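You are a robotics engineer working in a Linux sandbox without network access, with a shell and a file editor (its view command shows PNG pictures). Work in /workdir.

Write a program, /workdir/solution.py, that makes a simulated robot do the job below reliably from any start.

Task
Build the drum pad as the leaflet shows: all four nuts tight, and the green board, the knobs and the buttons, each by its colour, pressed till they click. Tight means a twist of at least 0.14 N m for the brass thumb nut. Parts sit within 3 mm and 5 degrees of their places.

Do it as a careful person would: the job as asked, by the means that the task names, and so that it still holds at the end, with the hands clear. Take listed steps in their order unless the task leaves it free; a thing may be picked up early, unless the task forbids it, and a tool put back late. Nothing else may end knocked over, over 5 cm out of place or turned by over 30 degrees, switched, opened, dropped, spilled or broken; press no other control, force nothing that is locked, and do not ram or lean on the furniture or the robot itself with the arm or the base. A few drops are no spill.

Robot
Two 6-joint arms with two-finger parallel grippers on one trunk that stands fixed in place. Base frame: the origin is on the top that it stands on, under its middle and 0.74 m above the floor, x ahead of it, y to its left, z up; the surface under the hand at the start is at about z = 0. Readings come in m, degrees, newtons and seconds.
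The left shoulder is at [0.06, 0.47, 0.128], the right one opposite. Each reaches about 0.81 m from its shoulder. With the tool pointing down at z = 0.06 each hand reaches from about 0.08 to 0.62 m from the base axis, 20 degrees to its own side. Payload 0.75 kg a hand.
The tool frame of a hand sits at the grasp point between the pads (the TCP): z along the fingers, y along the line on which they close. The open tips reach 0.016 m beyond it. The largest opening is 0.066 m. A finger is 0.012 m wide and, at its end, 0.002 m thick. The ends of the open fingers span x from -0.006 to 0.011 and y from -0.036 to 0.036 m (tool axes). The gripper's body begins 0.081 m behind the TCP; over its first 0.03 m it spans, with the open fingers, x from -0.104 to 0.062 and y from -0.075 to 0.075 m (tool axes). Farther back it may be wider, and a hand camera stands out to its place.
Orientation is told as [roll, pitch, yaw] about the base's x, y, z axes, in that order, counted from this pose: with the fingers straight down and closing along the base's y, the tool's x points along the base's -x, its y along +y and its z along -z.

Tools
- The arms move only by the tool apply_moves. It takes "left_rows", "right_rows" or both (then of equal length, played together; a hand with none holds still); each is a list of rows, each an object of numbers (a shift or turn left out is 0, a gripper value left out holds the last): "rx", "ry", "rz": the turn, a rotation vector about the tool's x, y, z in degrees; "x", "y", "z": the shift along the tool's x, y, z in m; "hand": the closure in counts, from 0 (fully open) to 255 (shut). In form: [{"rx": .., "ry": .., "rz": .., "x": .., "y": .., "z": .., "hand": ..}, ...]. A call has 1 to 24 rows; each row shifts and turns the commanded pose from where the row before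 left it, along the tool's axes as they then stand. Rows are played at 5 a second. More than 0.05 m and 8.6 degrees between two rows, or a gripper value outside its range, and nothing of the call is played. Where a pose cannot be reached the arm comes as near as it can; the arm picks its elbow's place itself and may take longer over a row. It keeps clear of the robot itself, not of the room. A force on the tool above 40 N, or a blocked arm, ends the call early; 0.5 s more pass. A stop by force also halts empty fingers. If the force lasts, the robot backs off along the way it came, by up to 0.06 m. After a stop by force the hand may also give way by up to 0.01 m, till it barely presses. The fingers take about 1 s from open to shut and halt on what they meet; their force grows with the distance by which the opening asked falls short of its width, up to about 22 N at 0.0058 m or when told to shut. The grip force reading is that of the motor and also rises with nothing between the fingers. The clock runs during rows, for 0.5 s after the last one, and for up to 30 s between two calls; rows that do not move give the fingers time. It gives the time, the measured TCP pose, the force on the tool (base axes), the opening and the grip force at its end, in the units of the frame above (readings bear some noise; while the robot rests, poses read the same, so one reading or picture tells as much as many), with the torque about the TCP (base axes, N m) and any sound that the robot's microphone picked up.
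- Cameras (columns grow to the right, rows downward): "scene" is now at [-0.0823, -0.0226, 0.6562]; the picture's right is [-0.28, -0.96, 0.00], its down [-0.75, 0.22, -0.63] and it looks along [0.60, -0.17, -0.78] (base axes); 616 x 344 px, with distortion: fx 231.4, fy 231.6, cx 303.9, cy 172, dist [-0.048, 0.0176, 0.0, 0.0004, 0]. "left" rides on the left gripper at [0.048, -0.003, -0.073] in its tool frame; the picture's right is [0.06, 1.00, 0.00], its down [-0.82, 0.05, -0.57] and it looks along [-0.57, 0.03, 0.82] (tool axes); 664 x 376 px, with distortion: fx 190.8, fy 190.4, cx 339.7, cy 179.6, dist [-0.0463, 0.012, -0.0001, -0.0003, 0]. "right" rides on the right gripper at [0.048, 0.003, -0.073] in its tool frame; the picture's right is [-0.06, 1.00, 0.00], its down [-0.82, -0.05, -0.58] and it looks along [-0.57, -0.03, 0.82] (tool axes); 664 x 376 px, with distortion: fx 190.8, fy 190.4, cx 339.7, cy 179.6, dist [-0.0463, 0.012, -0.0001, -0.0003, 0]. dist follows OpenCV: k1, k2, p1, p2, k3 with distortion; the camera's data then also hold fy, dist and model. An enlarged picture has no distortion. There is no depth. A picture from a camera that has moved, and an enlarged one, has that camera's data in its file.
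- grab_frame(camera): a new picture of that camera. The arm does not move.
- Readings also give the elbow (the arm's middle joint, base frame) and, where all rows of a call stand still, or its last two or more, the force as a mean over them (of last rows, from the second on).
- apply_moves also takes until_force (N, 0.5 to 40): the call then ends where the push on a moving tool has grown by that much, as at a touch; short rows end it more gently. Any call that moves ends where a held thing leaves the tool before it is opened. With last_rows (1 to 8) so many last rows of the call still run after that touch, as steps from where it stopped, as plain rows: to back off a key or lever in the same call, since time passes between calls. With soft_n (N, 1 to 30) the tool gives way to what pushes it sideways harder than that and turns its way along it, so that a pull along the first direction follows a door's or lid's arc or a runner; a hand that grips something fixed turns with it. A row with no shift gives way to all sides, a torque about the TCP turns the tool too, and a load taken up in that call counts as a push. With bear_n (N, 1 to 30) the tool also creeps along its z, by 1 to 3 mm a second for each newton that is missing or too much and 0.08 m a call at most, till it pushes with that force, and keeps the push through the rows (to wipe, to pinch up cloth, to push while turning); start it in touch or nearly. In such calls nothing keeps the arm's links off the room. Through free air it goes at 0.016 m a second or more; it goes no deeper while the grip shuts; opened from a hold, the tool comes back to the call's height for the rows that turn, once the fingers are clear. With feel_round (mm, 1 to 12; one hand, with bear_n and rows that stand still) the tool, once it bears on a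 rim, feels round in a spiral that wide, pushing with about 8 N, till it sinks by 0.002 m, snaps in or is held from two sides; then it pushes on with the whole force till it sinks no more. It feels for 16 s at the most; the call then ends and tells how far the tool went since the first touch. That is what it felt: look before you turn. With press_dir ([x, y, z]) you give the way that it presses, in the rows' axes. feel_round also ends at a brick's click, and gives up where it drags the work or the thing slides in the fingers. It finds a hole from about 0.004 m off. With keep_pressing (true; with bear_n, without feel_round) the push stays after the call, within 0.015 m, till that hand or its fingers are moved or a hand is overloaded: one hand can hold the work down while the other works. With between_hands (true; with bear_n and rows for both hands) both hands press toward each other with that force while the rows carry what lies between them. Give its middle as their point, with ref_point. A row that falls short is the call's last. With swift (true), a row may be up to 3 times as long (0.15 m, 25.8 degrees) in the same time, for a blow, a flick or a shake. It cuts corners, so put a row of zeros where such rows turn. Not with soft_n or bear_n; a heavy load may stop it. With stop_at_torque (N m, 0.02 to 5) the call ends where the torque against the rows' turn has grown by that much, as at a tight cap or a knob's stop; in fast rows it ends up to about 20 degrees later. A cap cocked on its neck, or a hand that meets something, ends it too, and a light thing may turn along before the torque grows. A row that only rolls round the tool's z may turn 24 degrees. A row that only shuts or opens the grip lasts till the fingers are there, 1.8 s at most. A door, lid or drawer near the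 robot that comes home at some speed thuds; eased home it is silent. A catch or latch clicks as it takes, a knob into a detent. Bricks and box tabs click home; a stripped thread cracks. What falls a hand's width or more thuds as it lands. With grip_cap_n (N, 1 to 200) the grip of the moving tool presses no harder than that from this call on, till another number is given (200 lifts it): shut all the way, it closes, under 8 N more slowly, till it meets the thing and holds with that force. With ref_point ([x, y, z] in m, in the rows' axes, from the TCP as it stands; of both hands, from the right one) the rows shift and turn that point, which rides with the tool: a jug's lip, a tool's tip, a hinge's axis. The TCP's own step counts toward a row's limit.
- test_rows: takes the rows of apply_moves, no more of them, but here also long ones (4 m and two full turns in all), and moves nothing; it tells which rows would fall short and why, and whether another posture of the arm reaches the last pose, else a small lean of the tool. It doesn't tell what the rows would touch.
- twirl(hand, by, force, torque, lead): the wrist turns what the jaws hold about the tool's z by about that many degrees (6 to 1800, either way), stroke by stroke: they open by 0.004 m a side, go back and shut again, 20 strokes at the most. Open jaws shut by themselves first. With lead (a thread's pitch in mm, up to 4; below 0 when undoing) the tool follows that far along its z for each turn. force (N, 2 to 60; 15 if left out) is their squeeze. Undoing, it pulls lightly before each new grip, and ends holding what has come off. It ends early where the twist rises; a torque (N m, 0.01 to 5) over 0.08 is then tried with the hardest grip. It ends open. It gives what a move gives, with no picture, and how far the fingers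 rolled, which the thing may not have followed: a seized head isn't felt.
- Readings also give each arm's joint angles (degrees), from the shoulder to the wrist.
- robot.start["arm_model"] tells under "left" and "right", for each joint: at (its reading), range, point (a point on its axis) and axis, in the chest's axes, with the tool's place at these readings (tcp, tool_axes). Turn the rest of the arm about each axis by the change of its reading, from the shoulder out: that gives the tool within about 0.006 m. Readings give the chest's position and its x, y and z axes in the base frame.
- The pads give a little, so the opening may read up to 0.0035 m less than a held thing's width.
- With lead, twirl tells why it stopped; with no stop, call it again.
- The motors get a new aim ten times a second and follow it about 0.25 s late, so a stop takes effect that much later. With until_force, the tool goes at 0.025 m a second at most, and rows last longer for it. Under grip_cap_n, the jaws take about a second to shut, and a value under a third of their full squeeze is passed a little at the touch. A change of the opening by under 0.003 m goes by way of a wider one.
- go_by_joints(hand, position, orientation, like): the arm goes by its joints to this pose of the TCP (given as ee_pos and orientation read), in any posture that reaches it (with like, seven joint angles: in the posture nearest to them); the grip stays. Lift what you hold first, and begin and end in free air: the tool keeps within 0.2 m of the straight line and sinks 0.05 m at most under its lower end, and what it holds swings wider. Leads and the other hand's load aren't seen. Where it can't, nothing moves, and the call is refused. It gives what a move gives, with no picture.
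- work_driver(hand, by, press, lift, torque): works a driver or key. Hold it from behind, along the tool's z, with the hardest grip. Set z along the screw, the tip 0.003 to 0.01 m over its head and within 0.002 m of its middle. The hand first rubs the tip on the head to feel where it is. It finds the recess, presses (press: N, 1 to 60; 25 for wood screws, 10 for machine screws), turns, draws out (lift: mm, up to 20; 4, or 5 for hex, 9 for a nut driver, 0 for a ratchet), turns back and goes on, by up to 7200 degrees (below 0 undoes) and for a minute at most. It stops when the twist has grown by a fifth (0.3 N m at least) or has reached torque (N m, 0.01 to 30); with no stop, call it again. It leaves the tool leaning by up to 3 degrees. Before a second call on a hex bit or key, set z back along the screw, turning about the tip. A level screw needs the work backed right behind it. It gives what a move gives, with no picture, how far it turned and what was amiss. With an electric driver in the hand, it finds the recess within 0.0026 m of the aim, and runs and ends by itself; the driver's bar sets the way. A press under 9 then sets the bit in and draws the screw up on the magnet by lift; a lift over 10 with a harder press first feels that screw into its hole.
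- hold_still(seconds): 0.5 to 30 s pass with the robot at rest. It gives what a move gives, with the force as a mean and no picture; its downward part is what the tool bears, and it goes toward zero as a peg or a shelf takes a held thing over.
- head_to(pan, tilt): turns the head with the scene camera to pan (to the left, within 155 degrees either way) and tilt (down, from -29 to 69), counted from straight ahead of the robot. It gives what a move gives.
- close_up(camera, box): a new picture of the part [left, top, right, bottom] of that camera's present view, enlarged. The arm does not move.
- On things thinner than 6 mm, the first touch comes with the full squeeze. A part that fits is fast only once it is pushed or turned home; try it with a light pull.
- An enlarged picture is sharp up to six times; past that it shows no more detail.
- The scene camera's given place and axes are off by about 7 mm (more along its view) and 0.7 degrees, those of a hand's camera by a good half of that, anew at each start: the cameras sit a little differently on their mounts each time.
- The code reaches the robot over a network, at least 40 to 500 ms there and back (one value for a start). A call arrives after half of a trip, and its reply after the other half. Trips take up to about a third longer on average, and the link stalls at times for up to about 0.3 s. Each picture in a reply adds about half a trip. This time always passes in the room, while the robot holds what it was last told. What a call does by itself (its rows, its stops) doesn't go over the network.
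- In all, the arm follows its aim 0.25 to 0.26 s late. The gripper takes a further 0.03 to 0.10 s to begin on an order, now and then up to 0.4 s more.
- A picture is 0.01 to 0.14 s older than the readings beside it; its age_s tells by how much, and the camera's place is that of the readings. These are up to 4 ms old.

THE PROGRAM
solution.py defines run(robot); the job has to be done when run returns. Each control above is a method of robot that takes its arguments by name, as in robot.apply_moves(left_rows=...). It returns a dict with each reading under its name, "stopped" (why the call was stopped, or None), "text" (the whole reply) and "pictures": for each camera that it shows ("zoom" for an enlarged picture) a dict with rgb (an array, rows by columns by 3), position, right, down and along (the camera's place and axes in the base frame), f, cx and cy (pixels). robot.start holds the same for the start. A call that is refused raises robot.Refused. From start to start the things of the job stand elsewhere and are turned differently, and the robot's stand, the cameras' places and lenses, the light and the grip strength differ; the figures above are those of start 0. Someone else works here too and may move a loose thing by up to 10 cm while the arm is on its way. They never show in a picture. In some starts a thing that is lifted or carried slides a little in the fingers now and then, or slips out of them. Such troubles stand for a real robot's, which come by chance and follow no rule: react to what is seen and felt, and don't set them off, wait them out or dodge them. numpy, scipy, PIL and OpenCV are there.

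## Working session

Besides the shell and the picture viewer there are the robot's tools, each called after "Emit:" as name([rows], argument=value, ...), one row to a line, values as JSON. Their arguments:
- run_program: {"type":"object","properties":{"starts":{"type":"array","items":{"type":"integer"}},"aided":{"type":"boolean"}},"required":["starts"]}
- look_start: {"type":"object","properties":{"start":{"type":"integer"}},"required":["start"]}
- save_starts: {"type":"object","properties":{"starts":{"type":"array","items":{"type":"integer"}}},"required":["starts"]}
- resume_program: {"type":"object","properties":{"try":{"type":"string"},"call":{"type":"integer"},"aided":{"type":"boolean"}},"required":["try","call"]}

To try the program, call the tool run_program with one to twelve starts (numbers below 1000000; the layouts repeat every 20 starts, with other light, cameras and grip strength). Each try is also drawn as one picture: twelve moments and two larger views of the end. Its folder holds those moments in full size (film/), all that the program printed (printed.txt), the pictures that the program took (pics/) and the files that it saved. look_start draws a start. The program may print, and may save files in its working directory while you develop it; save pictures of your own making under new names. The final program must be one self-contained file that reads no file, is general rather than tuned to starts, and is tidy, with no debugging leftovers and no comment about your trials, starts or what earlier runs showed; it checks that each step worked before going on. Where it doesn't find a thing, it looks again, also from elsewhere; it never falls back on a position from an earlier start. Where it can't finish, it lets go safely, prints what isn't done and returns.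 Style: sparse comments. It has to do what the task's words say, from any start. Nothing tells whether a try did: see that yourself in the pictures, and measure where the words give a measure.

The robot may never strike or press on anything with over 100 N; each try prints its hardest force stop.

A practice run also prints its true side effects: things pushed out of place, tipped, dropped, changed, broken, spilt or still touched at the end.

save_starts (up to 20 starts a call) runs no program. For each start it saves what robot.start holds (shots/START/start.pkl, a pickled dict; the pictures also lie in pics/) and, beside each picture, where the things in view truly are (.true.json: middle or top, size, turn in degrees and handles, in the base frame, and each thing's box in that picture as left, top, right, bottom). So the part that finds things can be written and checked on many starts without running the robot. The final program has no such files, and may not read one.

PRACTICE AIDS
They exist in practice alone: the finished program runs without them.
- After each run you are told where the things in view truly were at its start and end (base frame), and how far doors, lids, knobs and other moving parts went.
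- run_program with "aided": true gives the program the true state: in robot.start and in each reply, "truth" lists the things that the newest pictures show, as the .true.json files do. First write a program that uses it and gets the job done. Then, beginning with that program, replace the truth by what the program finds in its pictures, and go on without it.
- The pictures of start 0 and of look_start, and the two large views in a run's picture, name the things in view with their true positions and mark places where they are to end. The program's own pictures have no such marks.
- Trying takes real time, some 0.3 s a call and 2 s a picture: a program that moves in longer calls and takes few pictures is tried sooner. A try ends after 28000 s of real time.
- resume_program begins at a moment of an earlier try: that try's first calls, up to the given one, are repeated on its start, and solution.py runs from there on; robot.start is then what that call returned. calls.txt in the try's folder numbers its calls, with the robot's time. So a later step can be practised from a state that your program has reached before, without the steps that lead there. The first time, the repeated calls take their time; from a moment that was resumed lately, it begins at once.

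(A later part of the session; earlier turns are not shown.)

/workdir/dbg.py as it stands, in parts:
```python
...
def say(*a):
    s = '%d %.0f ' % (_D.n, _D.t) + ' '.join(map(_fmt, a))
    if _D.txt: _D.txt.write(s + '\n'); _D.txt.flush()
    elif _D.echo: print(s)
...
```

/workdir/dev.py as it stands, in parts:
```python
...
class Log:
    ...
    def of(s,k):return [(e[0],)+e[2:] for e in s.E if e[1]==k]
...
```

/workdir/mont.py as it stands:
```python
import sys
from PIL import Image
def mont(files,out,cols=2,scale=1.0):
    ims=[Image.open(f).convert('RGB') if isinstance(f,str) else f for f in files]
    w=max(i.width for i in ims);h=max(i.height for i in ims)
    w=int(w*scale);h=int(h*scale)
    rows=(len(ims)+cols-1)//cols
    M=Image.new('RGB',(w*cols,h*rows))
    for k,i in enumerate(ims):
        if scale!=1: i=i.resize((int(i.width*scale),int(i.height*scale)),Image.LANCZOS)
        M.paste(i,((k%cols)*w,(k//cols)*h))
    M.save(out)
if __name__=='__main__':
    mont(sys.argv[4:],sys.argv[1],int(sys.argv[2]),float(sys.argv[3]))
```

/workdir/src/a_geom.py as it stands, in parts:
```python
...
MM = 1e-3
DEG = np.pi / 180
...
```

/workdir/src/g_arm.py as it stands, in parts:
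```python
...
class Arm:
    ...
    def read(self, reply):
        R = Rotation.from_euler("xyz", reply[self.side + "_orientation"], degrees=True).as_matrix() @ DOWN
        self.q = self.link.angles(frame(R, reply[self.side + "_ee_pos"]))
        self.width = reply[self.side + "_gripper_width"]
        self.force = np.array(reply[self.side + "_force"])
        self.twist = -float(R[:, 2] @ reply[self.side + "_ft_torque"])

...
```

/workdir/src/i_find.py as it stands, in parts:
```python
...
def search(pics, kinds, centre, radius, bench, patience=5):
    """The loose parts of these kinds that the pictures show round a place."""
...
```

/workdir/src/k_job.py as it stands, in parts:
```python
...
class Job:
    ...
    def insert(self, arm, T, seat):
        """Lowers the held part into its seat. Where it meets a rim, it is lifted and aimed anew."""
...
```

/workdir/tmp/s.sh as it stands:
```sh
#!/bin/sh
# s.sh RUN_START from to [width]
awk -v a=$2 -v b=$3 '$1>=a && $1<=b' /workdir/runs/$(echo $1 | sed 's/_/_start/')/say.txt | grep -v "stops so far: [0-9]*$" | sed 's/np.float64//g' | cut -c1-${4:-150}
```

```bash
cd /workdir; tmp/s.sh 029_174 745 803 170 | grep -v creep; echo; tmp/s.sh 029_179 926 942 170 | grep -v creep; echo;  tmp/s.sh 029_172 897 1000 150 | grep -v "creep\|look\|note$"
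```

```text
745 996 closed 27.70 [-0.2 0.1 -0.6 0.6 0.6 0.0]
747 998 hold 0.61 0.62 [-0.1 0.1 -0.6 -0.1 -0.2 0.0] [2.5 0.1 10.9] 27.70 ERR[-0.3 0.2 0.5] tilt 0/0 foot 47
747 998 way in 0.21 [-58.2 35.6 75.2 5.6 58.0 -25.2]
748 1001 DROP green button [-6.3 0.3 86.1]
750 1003 TROUBLE the green button slipped out
750 1003 ===== middle green button 1
754 1010 case 0.75 [-0.0 0.0 0.0 0.0 -0.0 -0.0] 0.97 [-2.0 1.1 0.0 0.0 -0.0 0.7]
760 1010 note
761 1010 case 0.75 [0.0 -0.0 0.0 0.0 -0.0 -0.0] 0.97 [-2.0 1.1 0.0 0.0 -0.0 0.7]
767 1010 note
768 1010 note
770 1022 look right 1.58 0.76 137.53 [-0.2 0.1 0.5 0.0 -0.2 0.0] True
770 1022 note
773 1031 look left 1.65 0.84 291.45 [-0.5 0.3 -0.3 -0.0 -0.0 0.0] True
773 1031 note green button 0.56 [-5.  0. 63.] 176,
775 1034 look left 1.54 0.87 258.69 [-0.2 0.3 -0.3 -0.0 -0.2 0.0] True
776 1034 note
776 1034 examine green button 0.58 [-5.4 1.3 64.8] 155.72 ERR[-0.4 1.3 7.8] tilt 155/0 foot 43 True
776 1034 grip green button inf None None
776 1034 TROUBLE the green button can't be reached
776 1034 ===== middle green button 2
780 1042 case 0.75 [-0.0 0.0 0.0 0.0 -0.0 0.0] 0.97 [-2.0 1.1 0.0 0.0 -0.0 0.7]
786 1042 note
787 1042 case 0.75 [0.0 -0.0 0.0 0.0 -0.0 -0.0] 0.97 [-2.0 1.1 0.0 0.0 -0.0 0.7]
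793 1042 note
794 1042 note
796 1053 look right 1.55 0.76 138.02 [0.0 -0.0 0.1 0.1 -0.1 -0.0] True
796 1053 note
799 1063 look left 1.62 0.85 292.57 [0.0 0.2 0.1 -0.0 -0.0 0.1] True
799 1063 note green button 0.57 [-5.  0. 64.] 175,
801 1065 look left 1.54 0.87 260.98 [-0.1 0.7 -0.2 -0.0 -0.1 0.0] True
802 1065 note
802 1065 examine green button 0.60 [-5.4 0.7 63.8] 155.76 ERR[-0.4 0.7 6.8] tilt 155/0 foot 43 True
802 1065 grip green button inf None None
802 1065 TROUBLE the green button can't be reached
802 1065 ===== middle green button 3

926 1333 DROP blue button [-49.8 1.0 81.6]
928 1335 TROUBLE the blue button slipped out
928 1335 ===== middle blue button 1
932 1342 case 0.81 [-0.0 -0.0 0.0 -0.0 -0.0 0.0] 0.96 [-3.1 1.0 0.0 -0.0 -0.0 0.3]
938 1342 note blue button 0.53 [-49.   0.  63.] 158,
940 1351 look left 1.55 0.85 198.30 [-0.4 0.3 -0.4 -0.1 -0.1 -0.1] True
941 1351 note
941 1351 examine blue button 0.57 [-49.0 1.6 63.1] 154.13 ERR[0.0 0.6 6.1] tilt 154/0 foot 43 True
941 1351 grip blue button inf None None
941 1351 TROUBLE the blue button can't be reached
941 1351 ===== middle blue button 2

897 1504 DROP blue button [-50.2 1.1 92.9]
899 1508 TROUBLE the blue button slipped out
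899 1508 ===== middle blue button 1
901 1511    > apply_moves right hand out of reach, approached as far as the arm can: row 5 (row 5: the arm is stretched; short by 0.004 m and 0.0 degr
901 1511 STOPPED None right hand out of reach, approached as far as the arm can: row 5 (row 5: the arm is stretched; short by 0.004 m and 0.0 degrees)
904 1518 case 0.85 [-0.1 -0.0 0.0 0.0 -0.0 0.0] 0.97 [-0.3 -0.1 0.0 0.0 -0.0 -0.2]
910 1518 note blue button 0.51 [-42.  -1.  63.] 41,
913 1527 examine blue button 0.57 [-43.2 -2.3 62.9] 42.36 ERR[0.8 -1.3 -3.1] tilt 42/41 foot 44 True
913 1527 grip blue button 2.12 ('left', 0, 25, (0.0), (0.4), 0.012) [-57.5 54.1 44.0 -5.4 96.7 -36.8]
916 1532 examine blue button 0.69 [-43.8 -1.5 74.6] 37.47 ERR[0.2 -0.5 8.6] tilt 37/41 foot 44 True
916 1532 grip blue button 1.00 ('left', 0, 25, (0.0), (0.4), 0.012) [-58.5 49.4 49.3 -3.1 91.9 -39.2]
919 1539 closed 0.00 [2.4 -0.5 3.6 0.3 0.2 -0.4]
919 1539 TROUBLE the fingers missed the blue button
919 1539 ===== middle blue button 2
923 1547 case 0.88 [-0.0 -0.0 0.0 0.0 -0.0 0.0] 0.97 [-0.3 -0.1 0.0 0.0 -0.0 -0.2]
932 1557 examine blue button 0.64 [-43.5 -0.0 65.8] 36.71 ERR[0.5 -0.0 -0.2] tilt 36/38 foot 43 True
932 1557 grip blue button 1.84 ('left', 0, 20, (0.0), (0.1), 0.012) [-55.4 48.0 54.2 -9.4 87.8 -56.7]
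935 1562 examine blue button 0.67 [-43.9 0.0 74.8] 34.63 ERR[0.1 0.0 8.8] tilt 34/38 foot 43 True
935 1562 grip blue button 0.83 ('left', 0, 20, (0.0), (0.1), 0.012) [-56.3 46.7 54.4 -7.7 87.7 -57.1]
937 1568 closed 0.00 [2.0 0.4 3.4 -0.1 -0.2 0.5]
937 1568 TROUBLE the fingers missed the blue button
937 1568 ===== middle blue button 3
941 1575 case 0.88 [0.0 -0.0 0.0 0.0 -0.0 -0.0] 0.97 [-0.3 -0.1 0.0 0.0 -0.0 -0.2]
950 1585 examine blue button 0.66 [-44.1 0.2 65.4] 29.92 ERR[-0.1 0.2 -0.6] tilt 29/31 foot 44 True
950 1585 grip blue button 1.60 ('left', 0, 20, (0.0), (0.1), 0.012) [-57.7 44.1 59.9 -4.4 81.3 -63.4]
953 1590 examine blue button 0.66 [-45.0 0.3 74.7] 29.01 ERR[-1.0 0.3 8.7] tilt 29/31 foot 44 True
953 1590 grip blue button 0.65 ('left', 0, 20, (0.0), (0.1), 0.012) [-58.2 43.3 59.2 -3.5 82.4 -62.6]
955 1596 closed 0.00 [-0.4 -0.5 2.8 -0.2 -0.2 0.0]
955 1596 TROUBLE the fingers missed the blue button
955 1596 ===== middle blue button 4
959 1603 case 0.88 [0.0 0.0 0.0 0.0 -0.0 -0.0] 0.97 [-0.3 -0.1 0.0 0.0 -0.0 -0.2]
965 1603 grip blue button 2.14 ('right', 0, 15, (0.0), (0.0), 0.012) [64.8 56.1 37.5 -0.9 82.1 34.1]
968 1614 examine blue button 0.61 [-45.2 0.9 62.7] 14.84 ERR[-0.2 0.9 -1.3] tilt 14/17 foot 45 True
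968 1614 grip blue button 0.67 ('right', 0, 20, (0.0), (0.1), 0.012) [64.5 55.2 39.4 0.1 80.3 40.3]
970 1620 closed 27.70 [-0.3 -0.0 -0.1 0.1 -0.0 -0.1]
972 1622 hold 0.57 0.58 [1.1 -0.0 -1.8 0.3 0.8 -0.1] [3.5 0.1 10.3] 27.70 ERR[-0.8 0.1 -0.2] tilt 15/17 foot 82
972 1622 way in 0.04 [64.7 43.9 62.3 1.0 55.5 -1.7]
975 1625 hold 0.49 0.49 [0.7 0.0 -1.7 0.2 0.2 -0.1] [3.4 0.0 10.4] 27.70 ERR[-0.8 0.4 -0.4] tilt 0/2 foot 72
979 1630 aimed [-0.2 0.2 17.8 -0.7 0.3 -0.2] ERR[0.0 1.3 -0.7] tilt 0/2 foot 60
980 1632   at [0.2 0.5 15.7] 12.67 [1.8 4.0 1.1]
981 1634   at [0.3 0.5 11.6] 8.33 [1.3 5.0 0.9]
982 1636   at [0.3 0.1 4.0] 4.00 [1.4 3.2 2.3]
985 1639 seated 0.60 0.47 [0.3 1.2 0.7 1.6 -0.9 -0.0] ERR[0.2 0.7 -0.8] tilt 1/0 foot 43
985 1639 ===== placed middle blue button
991 1648   press 0.97 [0.2 -0.5 2.7] [-0.8 -2.3 1.5]
992 1649   press 1.51 [-0.2 -1.5 1.7] [-3.4 -8.0 0.9]
993 1650   press 0.47 [-0.2 -1.3 1.6] [-4.3 -11.0 1.2]
994 1652   press 0.99 [0.3 -0.7 1.4] [-0.6 -0.7 4.4]
995 1653    > apply_moves heard: snap
995 1653   press 0.94 [0.1 -0.5 0.4] [1.2 4.4 6.4]
996 1655 ===== right red button 0
996 1655 grip red button 1.02 ('right', 0, 15, (0.0), (0.0), 0.012) [52.0 15.4 113.8 -2.0 38.3 2.6]
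999 1658 examine red button 0.64 [-61.2 -232.5 23.3] 0.25 ERR[-0.2 0.5 0.3] tilt 0/0 foot 9 True
999 1658 grip red button 0.06 ('right', 0, 15, (0.0), (0.0), 0.012) [51.7 15.2 113.7 -0.3 38.4 0.9]
```

```bash
cd /workdir; cat > tmp/lat.py <<'E'
import re,glob,collections,numpy as np
rows=collections.defaultdict(list)
for f in sorted(glob.glob('/workdir/runs/0[12]*_start*/say.txt')):
    run=f.split('/')[-2]
    if int(run[:3])<17: continue
    seat=None;last=None
    L=open(f).read().splitlines()
    for i,l in enumerate(L):
        m=re.search(r'===== (.*) \d$',l)
        if m: seat=m.group(1)
        m=re.search(r'  at \[(.*?)\] ',l)
        if m: last=np.array(m.group(1).split(),float)
        if ' seated ' in l and last is not None and seat:
            bad='TROUBLE' in L[i+1] if i+1<len(L) else False
            k=seat.split()[-1]
            rows[k].append((np.hypot(*last[:2]),last[2],bad,run,l.split()[0],l.split('ERR')[-1]))
for k,r in rows.items():
    a=np.array([x[0] for x in r]); print(k,len(r),np.percentile(a,[50,90,99,100]).round(1))
    for x in sorted(r,key=lambda x:-x[0])[:4]+[x for x in r if x[2]]: print('    %.1f %.1f'%x[:2],*x[2:])
E
python3 tmp/lat.py
```

```text
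board 64 [0.6 1.2 1.6 1.6]
    1.6 7.1 False 029_start174 70 [-0.8 0.1 1.0] tilt 0/0 foot 28
    1.6 7.4 False 024_start119 58 [-0.6 0.3 0.6] tilt 0/0 foot 28
    1.6 6.6 False 024_start112 58 [-0.6 0.3 0.0] tilt 0/0 foot 28
    1.5 6.7 False 029_start172 58 [-0.7 -0.1 -0.5] tilt 0/0 foot 28
loudspeaker 52 [0.9 1.3 1.8 1.9]
    1.9 2.4 False 020_start61 92 [-0.3 1.2 -0.3] tilt 0/0 foot 21
    1.7 1.9 False 020_start62 110 [-0.4 0.5 -0.7] tilt 0/0 foot 21
    1.5 2.8 False 025_start129 91 [-0.6 0.5 -0.3] tilt 0/0 foot 21
    1.5 1.2 False 021_start84 91 [0.1 0.4 -0.3] tilt 1/0 foot 21
    1.1 1.9 True 029_start162 121 [-0.7 -1.2 3.5] tilt 9/0 foot 21
    0.5 -0.1 True 029_start181 89 [-0.1 -3.1 4.7] tilt 3/0 foot 21
battery 49 [0.8 1.4 1.7 1.7]
    1.7 3.0 False 025_start129 124 [-0.4 -0.6 0.7] tilt 0/0 foot 21
    1.6 1.9 True 020_start63 133 [-0.3 0.3 1.3] tilt 6/0 foot 21
    1.5 0.8 False 025_start132 143 [-0.4 -0.4 1.7] tilt 1/0 foot 21
    1.5 3.0 False 021_start91 122 [-0.3 -0.6 1.2] tilt 0/0 foot 21
    1.4 1.4 True 020_start55 140 [-1.2 -1.0 3.6] tilt 3/0 foot 21
    1.6 1.9 True 020_start63 133 [-0.3 0.3 1.3] tilt 6/0 foot 21
plate 45 [0.6 1.3 1.9 2. ]
    2.0 5.1 True 020_start62 160 [-0.6 -0.1 -0.1] tilt 4/4 foot 55
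    1.6 0.7 False 021_start88 140 [-0.3 0.3 -0.3] tilt 0/0 foot 55
    1.3 4.6 False 020_start67 154 [-0.3 -0.3 -0.4] tilt 0/0 foot 55
    1.3 0.4 False 027_start154 284 [-0.2 -0.5 0.1] tilt 0/0 foot 55
    2.0 5.1 True 020_start62 160 [-0.6 -0.1 -0.1] tilt 4/4 foot 55
nut 152 [ 0.6  1.7  5.8 42.6]
    42.6 -24.0 True 021_start83 601 [1.8 26.6 48.0] tilt 0/125 foot 7
    6.7 -8.6 True 021_start81 340 [2.0 -3.0 -1.4] tilt 0/40 foot 53
    5.0 1.6 True 029_start173 305 [-3.7 7.4 4.6] tilt 20/90 foot 54
    3.0 2.0 True 021_start81 403 [-0.2 -3.5 0.3] tilt 18/52 foot 52
    0.3 1.9 True 021_start81 308 [0.7 1.4 -6.1] tilt 0/47 foot 55
    6.7 -8.6 True 021_start81 340 [2.0 -3.0 -1.4] tilt 0/40 foot 53
    2.9 -0.8 True 021_start81 373 [3.0 -6.7 0.8] tilt 2/39 foot 52
    3.0 2.0 True 021_start81 403 [-0.2 -3.5 0.3] tilt 18/52 foot 52
    0.4 -1.0 True 021_start83 464 [-1.0 -0.7 -1.2] tilt 2/146 foot 55
    0.1 1.3 True 021_start83 497 [0.0 0.3 -0.8] tilt 5/7 foot 65
    42.6 -24.0 True 021_start83 601 [1.8 26.6 48.0] tilt 0/125 foot 7
    5.0 1.6 True 029_start173 305 [-3.7 7.4 4.6] tilt 20/90 foot 54
    2.1 -0.1 True 029_start173 340 [-1.7 3.7 -0.2] tilt 19/44 foot 59
    1.1 0.5 True 029_start177 545 [1.5 0.5 0.5] tilt 15/0 foot 63
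    1.3 0.6 True 029_start177 581 [12.9 28.5 52.2] tilt 2/180 foot 9
    1.2 -0.0 True 029_start183 188 [0.0 -0.3 1.6] tilt 24/94 foot 53
button 171 [0.5 1.  1.4 1.7]
    1.7 6.3 False 029_start178 991 [-0.6 -0.2 -0.4] tilt 1/0 foot 43
    1.4 6.8 False 025_start130 722 [-0.1 0.4 -2.1] tilt 1/0 foot 43
    1.4 8.3 False 029_start173 901 [0.0 1.1 -1.6] tilt 1/0 foot 43
    1.3 8.2 False 029_start178 908 [-0.6 1.0 -0.9] tilt 1/0 foot 43
knob 54 [0.5 1.3 3.9 6.3]
    6.3 6.9 True 029_start180 1070 [5.1 11.3 2.9] tilt 5/0 foot 58
    1.7 5.8 False 021_start94 1014 [-0.6 0.0 0.6] tilt 0/0 foot 61
    1.6 4.2 False 021_start84 846 [-0.5 0.4 0.2] tilt 0/0 foot 61
    1.5 3.3 False 021_start55 1309 [-0.4 0.2 0.1] tilt 1/0 foot 61
    0.1 5.3 True 029_start162 1152 [-1.7 -22.0 48.8] tilt 2/180 foot 9
    6.3 6.9 True 029_start180 1070 [5.1 11.3 2.9] tilt 5/0 foot 58
```

```bash
cd /workdir; tmp/s.sh 029_162 1052 1113 190 | grep -v "look\|note$"; echo; tmp/s.sh 029_175 948 1012 150 | grep -v "creep\|look\|note$"; echo; tmp/s.sh 029_173 1009 1116 150 | grep -v "creep\|look\|note$";  echo; tmp/s.sh 029_177 790 806 150 | grep -v "creep\|look\|note$"
```

```text
1052 1760 DROP knob [35.8 -43.9 107.7]
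1054 1762 TROUBLE the knob slipped out
1054 1762 ===== left knob 1
1058 1770 case 0.89 [-0.0 0.0 0.0 0.0 -0.0 0.0] 0.95 [-1.0 0.2 0.0 0.0 -0.0 -0.2]
1064 1770 grip knob 3.75 ('right', 0, 25, (0.0), (0.7), 0.012) [31.2 21.2 111.6 34.0 34.0 -80.9]
1067 1782 examine knob 0.75 [21.8 -261.5 17.9] 0.12 ERR[-0.2 0.5 -0.1] tilt 0/0 foot 9 True
1067 1782 grip knob 1.75 ('right', 0, 25, (0.0), (0.7), 0.012) [31.3 21.6 110.4 32.3 35.7 -78.8]
1069 1788   creep [-0.1 -0.1 -2.9] miss [0.7 0.3 -0.6]
1070 1789   creep [-0.7 -0.3 0.6] miss [-1.3 -0.3 -0.6]
1071 1790 closed 19.70 [0.3 0.5 0.2 -0.2 0.6 0.3]
1073 1792 hold 0.45 0.45 [-0.3 -0.1 -1.1 0.0 -0.1 -0.0] [3.3 -0.1 10.8] 19.70 ERR[-0.1 -0.2 0.6] tilt 0/0 foot 49
1073 1792 way in 0.51 [60.9 61.7 30.1 1.2 63.8 -9.6]
1074 1796 DROP knob [33.6 47.6 101.3]
1076 1799 TROUBLE the knob slipped out
1076 1799 ===== left knob 2
1080 1807 case 0.88 [0.0 0.0 0.0 0.0 -0.0 0.0] 0.95 [-1.0 0.2 0.0 0.0 -0.0 -0.1]
1087 1807 case 0.88 [0.1 -0.0 0.0 0.0 -0.0 -0.0] 0.95 [-0.9 0.2 0.0 0.0 -0.0 -0.1]
1094 1807 note knob 0.55 [ 30. -38.  72.] 41, knob 0.55 [30. 37. 66.] 88,
1097 1826 examine knob 0.51 [26.2 38.2 73.1] 89.91 ERR[-1.8 1.2 4.1] tilt 89/90 foot 56 True
1097 1826 grip knob 16.49 ('left', 0, 70, (0.0), (13.5), 0.012) [-57.5 53.0 45.0 12.9 96.0 43.9]
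1100 1833 examine knob 0.63 [28.4 35.4 67.7] 89.99 ERR[0.4 -1.6 -1.3] tilt 89/90 foot 56 True
1100 1833 grip knob 15.91 ('right', 0, -45, (0.0), (10.4), 0.012) [55.1 47.2 66.1 37.7 31.1 -58.7]
1104 1846 examine knob 0.69 [27.9 36.8 68.0] 90.02 ERR[-0.1 -0.2 -1.0] tilt 90/90 foot 56 True
1104 1846 grip knob 14.30 ('right', 0, -45, (0.0), (10.4), 0.012) [55.4 47.2 66.1 36.7 30.5 -57.1]
1106 1853   creep [-0.4 0.1 -2.5] miss [-0.1 -0.4 -1.9]
1107 1855   creep [0.1 0.4 1.9] miss [0.2 -0.3 -0.7]
1108 1856 closed 20.30 [2.7 -1.0 -0.5 -0.5 0.5 -0.3]
1110 1858 hold 0.54 0.56 [-0.6 -0.0 0.1 0.0 -0.6 0.0] [1.6 -0.0 12.2] 20.30 ERR[-0.6 1.4 -0.5] tilt 87/87 foot 57
1110 1858 way in inf False
1110 1858 way down 1.45 -33.00 1.19 [-140.2 -54.4 30.2] [83.4 59.7 47.5 -25.7 95.5 -51.1]
1111 1861    > apply_moves stops so far: 1, the hardest at 40 N | stopped in row 4 (right hand): the force on the tool passed its limit at 40 N (the readings are from after the stop); the co
1111 1861 STOPPED stopped in row 4 (right hand): the force on the tool passed its limit at 40 N (the readings are from after the stop); the commanded pose is now the measured one stops so fa
1111 1861 TROUBLE the right arm met something
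1111 1861 ===== left knob 3
1112 1862    > go_by_joints stops so far: 1, the hardest at 40 N
1113 1864    > apply_moves stops so far: 1, the hardest at 40 N
1113 1864 way down 0.85 -33.00 1.19 [-7.7 -237.8 30.2] [40.1 47.0 70.8 11.5 92.9 16.4]

948 1355 DROP knob [-30.5 -129.9 64.2]
950 1357 TROUBLE the knob slipped out
950 1357 ===== left knob 1
954 1365 case 0.88 [-0.1 -0.0 0.0 0.0 -0.0 -0.0] 0.96 [-0.7 -0.2 0.0 0.0 -0.0 -0.1]
960 1365 note knob 0.75 [ -30. -130.   17.] 1,
960 1365 grip knob 3.11 ('right', 0, 25, (0.0), (0.7), 0.012) [51.6 28.2 100.1 23.0 30.6 -39.5]
963 1373 examine knob 0.74 [-31.1 -129.3 17.8] 0.10 ERR[-0.1 0.7 -0.2] tilt 0/0 foot 9 True
963 1373 grip knob 1.14 ('right', 0, 25, (0.0), (0.7), 0.012) [51.3 28.3 99.4 23.5 32.1 -39.8]
967 1381 closed 19.80 [-1.2 -0.3 -0.0 -0.6 0.8 -0.1]
969 1383 hold 0.60 0.61 [1.2 0.1 -1.8 -0.1 0.1 0.1] [3.5 0.0 10.4] 19.80 ERR[-0.9 -1.4 1.4] tilt 0/0 foot 49
969 1383 way in 0.51 [59.1 61.1 30.2 4.8 65.7 -3.9]
970 1386 DROP knob [30.0 41.7 119.9]
972 1388 TROUBLE the knob slipped out
972 1388 ===== left knob 2
976 1396 case 0.85 [0.0 0.0 0.0 0.0 -0.0 -0.0] 0.96 [-0.7 -0.1 0.0 0.0 -0.0 -0.1]
982 1396 grip knob 3.44 ('right', 0, 25, (0.0), (0.7), 0.012) [51.7 19.4 113.8 -23.1 27.2 47.5]
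985 1405 examine knob 0.76 [-10.5 -222.6 17.9] 0.03 ERR[0.5 0.4 -0.1] tilt 0/0 foot 9 True
985 1405 grip knob 1.35 ('right', 0, 25, (0.0), (0.7), 0.012) [51.4 19.3 113.2 -20.5 27.8 44.9]
989 1413 closed 19.80 [0.6 0.2 0.4 -0.8 0.7 0.4]
991 1415 hold 0.66 0.67 [0.4 -0.0 -1.7 -0.3 0.2 0.2] [3.9 -0.1 10.5] 19.80 ERR[-1.4 -0.5 1.9] tilt 0/1 foot 49
991 1415 way in 0.69 [58.8 61.8 28.8 6.1 66.6 -7.9]
994 1418 hold 0.42 0.42 [0.3 0.1 0.3 -0.2 0.1 0.1] [3.6 -0.1 11.9] 19.80 ERR[-0.9 0.3 -0.1] tilt 0/0 foot 84
1000 1427 aimed [2.4 0.2 17.9 2.2 -1.8 -0.0] ERR[-0.5 -0.3 -0.6] tilt 2/0 foot 78
1001 1429   at [2.3 0.4 17.9] 7.50 [1.4 -1.3 9.1]
1004 1431 hold 0.27 0.42 [0.8 0.1 -0.0 -0.9 6.3 0.4] [3.3 -0.1 12.5] 19.80 ERR[0.1 0.1 -1.1] tilt 1/0 foot 91
1010 1440 aimed [0.6 1.3 18.6 2.6 -1.3 0.4] ERR[-0.1 -0.3 0.1] tilt 2/5 foot 78
1011 1442   at [1.1 1.8 18.1] 7.50 [2.7 4.2 13.3]

1009 1589 DROP knob [47.8 -7.4 119.0]
1011 1592 TROUBLE the knob slipped out
1011 1592 ===== left knob 1
1015 1599 case 0.81 [-0.1 0.0 0.0 0.0 -0.0 -0.0] 0.97 [-0.7 -0.1 0.0 0.0 -0.0 -0.1]
1021 1599 note knob 0.55 [113.  -6.  20.] 175,
1024 1609 examine knob 0.00 [113.5 -6.1 20.1] 175.69 ERR[41.5 3.9 -48.9] tilt 175/90 foot 55 True
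1024 1609 grip knob 3.63 ('right', 0, 25, (0.0), (0.5), 0.012) [56.8 13.8 122.0 -36.4 33.6 81.8]
1028 1620 examine knob 0.77 [-36.1 -271.7 18.0] 0.11 ERR[-0.1 0.3 -0.0] tilt 0/0 foot 9 True
1028 1620 grip knob 1.51 ('right', 0, 25, (0.0), (0.5), 0.012) [55.6 13.2 121.5 -31.6 33.0 76.6]
1032 1628 closed 19.80 [1.4 0.3 1.1 -0.7 0.2 0.1]
1034 1630 hold 0.69 0.70 [0.3 0.1 -1.4 -0.1 0.1 0.0] [5.0 0.1 11.0] 19.80 ERR[-1.6 0.2 0.8] tilt 0/0 foot 48
1034 1630 way in 0.23 [59.3 59.7 32.5 6.8 62.1 -9.4]
1037 1634 hold 0.47 0.51 [0.5 0.0 0.2 -0.3 0.1 0.1] [4.9 -0.0 12.2] 19.80 ERR[-0.2 0.5 -0.3] tilt 0/1 foot 84
1043 1642 aimed [-0.1 0.4 11.5 -0.6 0.3 0.2] ERR[-0.7 0.2 0.0] tilt 0/1 foot 71
1044 1644   at [-0.3 -0.0 7.5] 7.50 [4.9 7.9 2.6]
1045 1646   at [-0.4 -0.3 3.9] 3.00 [4.8 7.1 1.8]
1048 1648 seated 0.58 0.27 [-0.3 -0.0 0.6 -0.7 0.5 0.5] ERR[-0.9 -0.1 0.2] tilt 0/0 foot 61
1048 1648 ===== placed left knob
1055 1665   press 1.39 [0.3 -0.1 2.6] [-0.3 -0.3 1.4]
1056 1666   press 3.21 [-0.2 0.6 1.4] [-1.2 1.3 1.0]
1057 1667   press 3.41 [-0.1 0.6 0.5] [-2.6 3.2 1.5]
1058 1668   press 4.24 [-0.0 0.5 0.4] [-3.4 2.2 2.4]
1059 1670    > apply_moves heard: snap
1059 1670   press 5.31 [0.5 -0.2 -0.3] [-2.5 2.0 3.7]
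1060 1671 ===== right knob 0
1062 1675 case 0.81 [0.0 -0.0 0.0 0.0 -0.0 -0.0] 0.97 [-0.7 -0.2 0.0 0.0 -0.0 -0.1]
1068 1675 note knob 0.55 [114.  -6.  20.] 176,
1071 1683 examine knob 0.00 [113.5 -6.2 20.1] 176.21 ERR[41.5 3.8 -48.9] tilt 176/90 foot 55 True
1073 1689 case 0.82 [-0.0 -0.0 0.0 0.0 -0.0 0.0] 0.97 [-0.7 -0.2 0.0 0.0 -0.0 -0.1]
1099 1740 TROUBLE no knob was found
1099 1740 ===== right knob 1
1103 1747 case 0.82 [0.0 -0.0 0.0 0.0 -0.0 -0.0] 0.97 [-0.7 -0.2 0.0 0.0 -0.0 -0.1]
1109 1747 note knob 0.55 [114.  -6.  20.] 176,
1112 1757 note knob 0.50 [ 74. -15.  60.] 154,
1112 1757 examine knob 0.01 [113.5 -6.1 20.1] 176.04 ERR[41.5 3.9 -48.9] tilt 176/90 foot 55 True
1115 1762 examine knob 0.45 [74.5 -12.8 61.4] 89.99 ERR[2.5 -2.8 -7.6] tilt 89/90 foot 55 True
1115 1762 grip knob inf None None
1115 1762 TROUBLE the knob can't be reached
1115 1762 ===== right knob 2

790 1288 DROP yellow button [15.4 -237.1 86.3]
792 1291 TROUBLE the yellow button slipped out
792 1291 ===== right yellow button 1
796 1297 case 0.86 [0.0 0.0 0.0 -0.0 -0.0 0.0] 0.98 [-1.2 0.2 0.0 -0.0 -0.0 0.0]
802 1297 note yellow button 0.41 [  67. -120.   22.] 74,
805 1307 examine yellow button 0.60 [65.7 -118.6 23.1] 78.18 ERR[-0.3 0.4 0.1] tilt 78/78 foot 0 True
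805 1307 grip yellow button inf None None
805 1307 TROUBLE the yellow button can't be reached
805 1307 ===== right yellow button 2
```

```bash
cd /workdir; cat dev.py; cat dbg.py; cat tmp/h1.py; cat tmp/w.py
```

```text
import glob,json,pickle,sys,os
from PIL import Image
from mont import mont
for _f in sorted(glob.glob('/workdir/src/*.py')): exec(compile(open(_f).read(),_f,'exec'))
np.set_printoptions(precision=2,suppress=True,linewidth=200)
def loadpic(base):
    d=json.load(open(base+'.json'));d['rgb']=np.array(Image.open(base+'.png').convert('RGB'));return Picture(d)
def rect(P,cam,z,x0,x1,y0,y1,s=5,grid=10):
    xs=np.arange(x1,x0,-1/s);ys=np.arange(y1,y0,-1/s)
    X=np.stack(list(np.meshgrid(xs,ys,indexing='ij'))+[np.full((len(xs),len(ys)),z)],-1)*MM
    im=sample(P.rgb,P.project(apply(inv(cam),X))).copy()
    im=(255*(im/255.)**.7).astype(np.uint8)
    for x in range(int(np.ceil(x0/grid))*grid,int(x1),grid):
        for y in range(int(np.ceil(y0/grid))*grid,int(y1),grid):
            cv2.circle(im,(int((y1-y)*s),int((x1-x)*s)),1,(255,0,255) if x and y else (0,255,0),-1)
        cv2.putText(im,str(x),(0,int((x1-x)*s)+4),0,.4,(255,255,0),1)
    for y in range(int(np.ceil(y0/grid))*grid,int(y1),grid): cv2.putText(im,str(y),(int((y1-y)*s)-10,10),0,.35,(255,255,0),1)
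    return Image.fromarray(im)
def draw(pic,shape,T,s=2,im=None,col=(255,0,255)):
    im=cv2.resize(pic.rgb,None,fx=s,fy=s,interpolation=cv2.INTER_CUBIC) if im is None else np.array(im)
    X,uv,n,_,_,_=traced(pic,shape,T)
    for p in uv: cv2.circle(im,tuple(int(round(v*16)) for v in (p+.5)*s-.5),12,col,-1,cv2.LINE_AA,4)
    return Image.fromarray(im)
def label(im,t):
    a=np.array(im);cv2.putText(a,t,(4,16),0,.55,(0,0,0),3);cv2.putText(a,t,(4,16),0,.55,(255,255,0),1);return Image.fromarray(a)
def tune(build,x,sig,reaches,verbose=True):
    """build(x)-> list of (pic, shape in camera frame with fixed topology); x dict."""
    keys=list(sig);x0=np.array([x[k] for k in keys],float);S=np.array([sig[k] for k in keys],float)
    for reach in reaches:
        base=build(x);G=[]
        for pic,sh in base:
            s2=Edges(sh.table.copy(),sh.blocks);s2.table[:,16]=np.arange(len(sh.table))
            X,uv,n,sl,tone,idx=traced(pic,s2,np.eye(4));idx=idx.astype(int)
            r,w=nearest_edges(pic,uv,n,tone,reach) if len(idx) else (np.zeros(0),)*2
            G.append((idx,sl,r,w*sh.table[idx,16]/(1+(r/(.4*reach))**2)**2))
        J=[]
        for k in keys:
            y=dict(x);y[k]+=1e-4
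            J.append(np.concatenate([((b.table[g[0],:3]-a.table[g[0],:3])*g[1]).sum(1)/1e-4 for (_,a),(_,b),g in zip(base,build(y),G)]))
        J=np.array(J).T;r=np.concatenate([g[2] for g in G]);w=np.concatenate([g[3] for g in G])/(.4*reach)**2
        cur=np.array([x[k] for k in keys])
        d=np.linalg.solve(J.T@(J*w[:,None])+np.diag(1/S**2),J.T@(w*r)-(cur-x0)/S**2)
        for k,v in zip(keys,d):x[k]+=v
    if verbose:print('rms',round(np.sqrt((w*r*r).sum()/w.sum()),2),'in',round(float((w*(.4*reach)**2).mean()),2))
    return x
U6=np.r_[[MM]*3,[DEG]*3]
exec(open('/workdir/dbg.py').read())
def entries(run):
    f=open(f'/workdir/runs/{run}/log.pkl','rb');out=[]
    while True:
        try:out.append(pickle.load(f))
        except Exception:return out
class Log:
    def __init__(s,run):
        s.run=run;s.E=entries(run);s.start=s.E[0][2]
        files=[f[:-4] for f in sorted(glob.glob(f'/workdir/runs/{run}/pics/*.png'),key=lambda f:int(os.path.basename(f).split('_')[0]))]
        ns=[e[0] for e in s.E if e[1]=='call' and e[2] in('grab_frame','close_up')]
        files=[f for f in files if not os.path.basename(f).startswith('000_')]
        s.files=dict(zip(ns,files[len(files)-len(ns):] if len(files)>len(ns) else files));s.meta={e[0]:e[2] for e in s.E if e[1]=='pic'}
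        s.calls={e[0]:e[2:] for e in s.E if e[1]=='call'}
        pl=[t for t in s.start.get('truth') or [] if t['name']=='top plate']
        s.c=np.array([pl[0]['centre'][0],pl[0]['centre'][1]-.232,0]) if pl else None
    def pic(s,n):
        P=loadpic(s.files[n]);m=s.meta.get(n);P.n=n;P.run=s.run;P.truth=s.calls[n][2].get('truth');P.meta=m
        if m:
            P.cam=m['cam']
            if m['hidden'] is not None:P.hidden=cv2.imdecode(m['hidden'],0)>0
        return P
    def of(s,k):return [(e[0],)+e[2:] for e in s.E if e[1]==k]
def img(P,g=.8):return label(Image.fromarray((255*(P.rgb/255.)**g).astype(np.uint8)),str(getattr(P,'n','')))
def loadjob(run,n):
    n=max(k for k in (int(f.split('check_')[1][:-4]) for f in glob.glob(f'/workdir/runs/{run}/check_*.pkl')) if k<=n)
    class R:Refused=KeyError
    _D.back=open(f'/workdir/runs/{run}/check_{n}.pkl','rb');R.start=pickle.load(_D.back)[0];_D.robot=R
    return resumed(Job(R),R)
import pickle as _pk, time as _tm, os as _os
np.set_printoptions(precision=2, suppress=True, linewidth=200)
U6 = np.r_[[MM] * 3, [DEG] * 3]
class _D: c = None; back = None; t = 0.0; n = 0; truth = {}; log = None; txt = None; robot = None; echo = False
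def _fmt(v):
    if isinstance(v, (float, np.floating)): return '%.2f' % v
    if isinstance(v, np.ndarray): return '[' + ' '.join('%.1f' % x for x in v.ravel()) + ']'
    return str(v)
def say(*a):
    s = '%d %.0f ' % (_D.n, _D.t) + ' '.join(map(_fmt, a))
    if _D.txt: _D.txt.write(s + '\n'); _D.txt.flush()
    elif _D.echo: print(s)
def note(*a):
    if _D.log: _pk.dump((_D.n,) + a, _D.log); _D.log.flush()
def extra(r):
    return ' | '.join(l for l in r['text'].splitlines() if not l.startswith(('t:', 'left_', 'right_', 'chest', 'head pan')) and 'joints allow' not in l)
def note_picture(pic, arm=None, found=None):
    pic.n = _D.n
    note('pic', dict(cam=pic.cam, side=arm and arm.side, q=arm and arm.q, mount=arm and arm.mount, width=arm and arm.width,
                     hidden=None if pic.hidden is None else cv2.imencode('.png', pic.hidden.astype(np.uint8))[1],
                     found=found and (found.pose, found.info, found.share, found.count), error=arm and arm.error, base=arm and arm.bench.base))
def note_move(arm, reply): note('move', dict(side=arm.side, command=arm.command, q=arm.q, tracked=arm.tracked, force=arm.force, pose=arm.pose))
def note_follow(arm, last): note('follow', dict(side=arm.side, goal=last, way=arm.way, qc=arm.link.angles(arm.command), q=arm.q, tracked=arm.tracked, held=arm.held and arm.held.kind.name))
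class Spy:
    def __init__(s, robot):
        s._r, s.start, s.Refused = robot, robot.start, robot.Refused
        _D.log, _D.txt, _D.robot = open('log.pkl', 'wb'), open('say.txt', 'w'), s
        _D.truth = robot.start.get('truth')
        if robot.start.get('t', 1) > 0:
            path = open('/workdir/tmp/resume%s' % _os.getcwd().split('start')[-1].split('_')[0]).read()
            _D.back = open(path, 'rb'); s.start, _D.n, _D.t = _pk.load(_D.back)
        note('start', s.start)
        pl = [t['centre'] for t in s.start.get('truth') or [] if t['name'] == 'top plate']
        if pl: _D.c = np.array([pl[0][0], pl[0][1] - .232, 0])
    def __getattr__(s, name):
        f = getattr(s._r, name)
        def g(**k):
            _D.n += 1
            r = f(**k)
            _D.t = r.get('t', _D.t)
            if r.get('truth'): _D.truth = r['truth']
            note('call', name, k, {a: b for a, b in r.items() if a != 'pictures'})
            if 't' in r and extra(r): say('   >', name, extra(r)[:400])
            return r
        return g

_NAMES = {'block battery': BATTERY, 'small loudspeaker': SPEAKER, 'top plate': PLATE, 'encoder board': BOARD, 'brass thumb nut': NUT, 'yellow arcade button': YELLOW_BUTTON,
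          'green arcade button': GREEN_BUTTON, 'red arcade button': RED_BUTTON, 'blue arcade button': BLUE_BUTTON, 'encoder knob': KNOB}
def _near(kind, p):
    ts = [t for t in _D.truth or [] if _NAMES.get(t['name']) is kind]
    return min(ts, key=lambda t: norm(t['centre'] - _D.c - p)) if ts and _D.c is not None else None
def versus(part, pic):
    note('part', dict(kind=part.kind.name, pose=part.pose, pic=pic.n))
    t = _near(part.kind, part.middle)
    return '' if t is None else 'ERR%s tilt %d/%d foot %.0f' % (_fmt((part.middle - t['centre'] + _D.c) / MM), part.tilt / DEG, t['tilt'], t['foot_top_z'][0] / MM)
def nut_truth(stud):
    t = _near(NUT, stud + EZ * .066)
    return '' if t is None else 'TRUE%s yaw %d tilt %d' % (_fmt((t['centre'] - _D.c) / MM), t['yaw'], t['tilt'])
def _table():
    g = {k: v for k, v in globals().items() if isinstance(v, (type, Kind))}
    g.update({'seat%d' % k: v for k, v in enumerate(SEATS)}); g['robot'] = _D.robot
    return g
def checkpoint(job, label):
    say('=====', label)
    if not _D.log: return
    ids = {id(v): k for k, v in _table().items()}
    for part in job.bench.parts + job.bench.blanks + list(job.filled.values()): part.patch = part.rivals = None
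    if job.head.whole: job.head.whole._lab = None
    class P(_pk.Pickler):
        def persistent_id(s, o): return ids.get(id(o))
    with open('check_%d.pkl' % _D.n, 'wb') as f:
        _pk.dump((_D.robot.start, _D.n, _D.t), f); P(f).dump(job)
    if _D.t > float(open("/workdir/tmp/cap").read()) or _os.path.exists('/workdir/tmp/until') and label.startswith(open('/workdir/tmp/until').read().strip()): raise _D.robot.Refused('until')
def resumed(job, robot):
    if not _D.back: return job
    class U(_pk.Unpickler):
        def persistent_load(s, k): return _table()[k]
    old = U(_D.back).load()
    for new, was in zip([job, job.bench, job.head] + job.arms, [old, old.bench, old.head] + old.arms):
        for k, v in new.__dict__.items(): was.__dict__.setdefault(k, v)
    return old
def _guard(f):
    def g(*a, **k):
        try: return f(*a, **k)
        except (Trouble, _D.robot.Refused): raise
        except Exception:
            import traceback; say('CRASH', traceback.format_exc()); raise Trouble('crash')
    return g
Job.fill, Job.recover = _guard(Job.fill), _guard(Job.recover)
"""head search on recorded tiles: h1.py RUN:call:KIND ..."""
import sys;sys.path.insert(0,'/workdir')
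import dev,time
from dev import *
for a in sys.argv[1:]:
    run,n,kn=a.split(':');run=run.replace('_','_start');L=Log(run);job=loadjob(run,int(n));job.bench.arrange();job.bench.blanks=[]
    kind=[k for k in KINDS if kn in k.name][0]
    job.bench.strayed=kind
    for arm in job.arms:
        if arm.held: job.bench.forget(arm.held)
    H=[m for m,v in L.of('pic') if m>int(n) and not v['side']][:7]
    pics=[L.pic(m) for m in H[1:]];t0=time.time()
    found=search(pics,[kind],apply(job.bench.base,(.31,-.03,.02)),.52,job.bench)
    T={tuple(t['centre']):t for m,c in L.calls.items() if H[0]<=m<H[0]+7 for t in c[2].get('truth') or [] if dev._NAMES.get(t['name']) is kind}
    print(a,['%.2f %s %d'%(p.merit,(p.middle/MM).round(),p.tilt/DEG) for p in found],'TRUE',[(((np.array(c)-L.c)/MM).round(),t['tilt']) for c,t in T.items()],'%.1fs'%(time.time()-t0))
"""python3 tmp/w.py cols scale RUN:n,n RUN:n  -> pictures with fitted parts"""
import sys;sys.path.insert(0,'/workdir')
from dev import *
ims=[]
for a in sys.argv[3:]:
    run,ns=a.split(':');L=Log(run.replace('_','_start'));P={v['pic']:v for n,v in L.of('part')}
    for n in map(int,ns.split(',')):
        p=L.pic(n);p.rgb=(255*(p.rgb/255.)**.75).astype(np.uint8);v=P.get(n)
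        im=draw(p,[k for k in KINDS if k.name==v['kind']][0].shape,inv(p.cam)@v['pose'],1) if v else Image.fromarray(p.rgb)
        ims.append(label(im,'%s %d'%(run,n)))
mont(ims,'/workdir/tmp/a.png',int(sys.argv[1]),float(sys.argv[2]))
```

```bash
cd /workdir; cat > tmp/q1.py <<'E'
import sys;sys.path.insert(0,'/workdir')
from dev import *
L=Log('029_start162')
for n,m in L.of('move'):
    if 1104<=n<=1114: print(n,m['pose'][:3,3]/MM,m['q']/DEG,m['force'],m['command'][:3,3]/MM,len(L.calls[n][1].get('right_rows',[])))
E
python3 tmp/q1.py; cd tmp; python3 w.py 2 1 029_162:1103,1104,1110
```

```text
1105 [27.14 28.89 81.12] [ 55.37  47.    65.93  36.59  30.75 -56.72] [0.1 1.  3. ] [364.61  82.85  84.  ] 8
1106 [26.64 28.63 76.72] [ 55.38  47.33  66.12  36.91  30.53 -57.1 ] [-0.9 -0.5  2.1] [366.01  82.77  82.57] 3
1107 [27.02 28.72 77.91] [ 55.4   47.39  65.57  35.78  31.17 -55.92] [-4.5 -7.5  0.2] [366.08  85.94  89.02] 3
1108 [29.51 28.02 78.11] [ 55.14  47.52  65.28  35.79  31.42 -55.93] [-4.  -7.5 -0.2] [366.08  85.94  89.02] 1
1109 [27.44 23.14 81.88] [ 55.1   47.49  62.86  30.27  36.58 -50.03] [  3.2   4.6 -20.3] [368.74  84.09 144.53] 6
1111 [ 5.72  7.58 79.27] [ 55.39  46.89  61.57  26.76  46.75 -50.24] [ -5.2 -12.4   5.3] [346.93  62.07  92.79] 17
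1113 [ 4.45  4.5  80.87] [ 55.36  46.96  60.56  25.51  49.11 -48.34] [  1.    2.8 -17.9] [345.72  65.43 128.48] 5
1114 [  -7.94 -238.72   65.45] [40.06 44.   68.86 11.64 97.84 17.3 ] [-0.3 -0.1  2.8] [ 333.55 -188.62   66.07] 17
```

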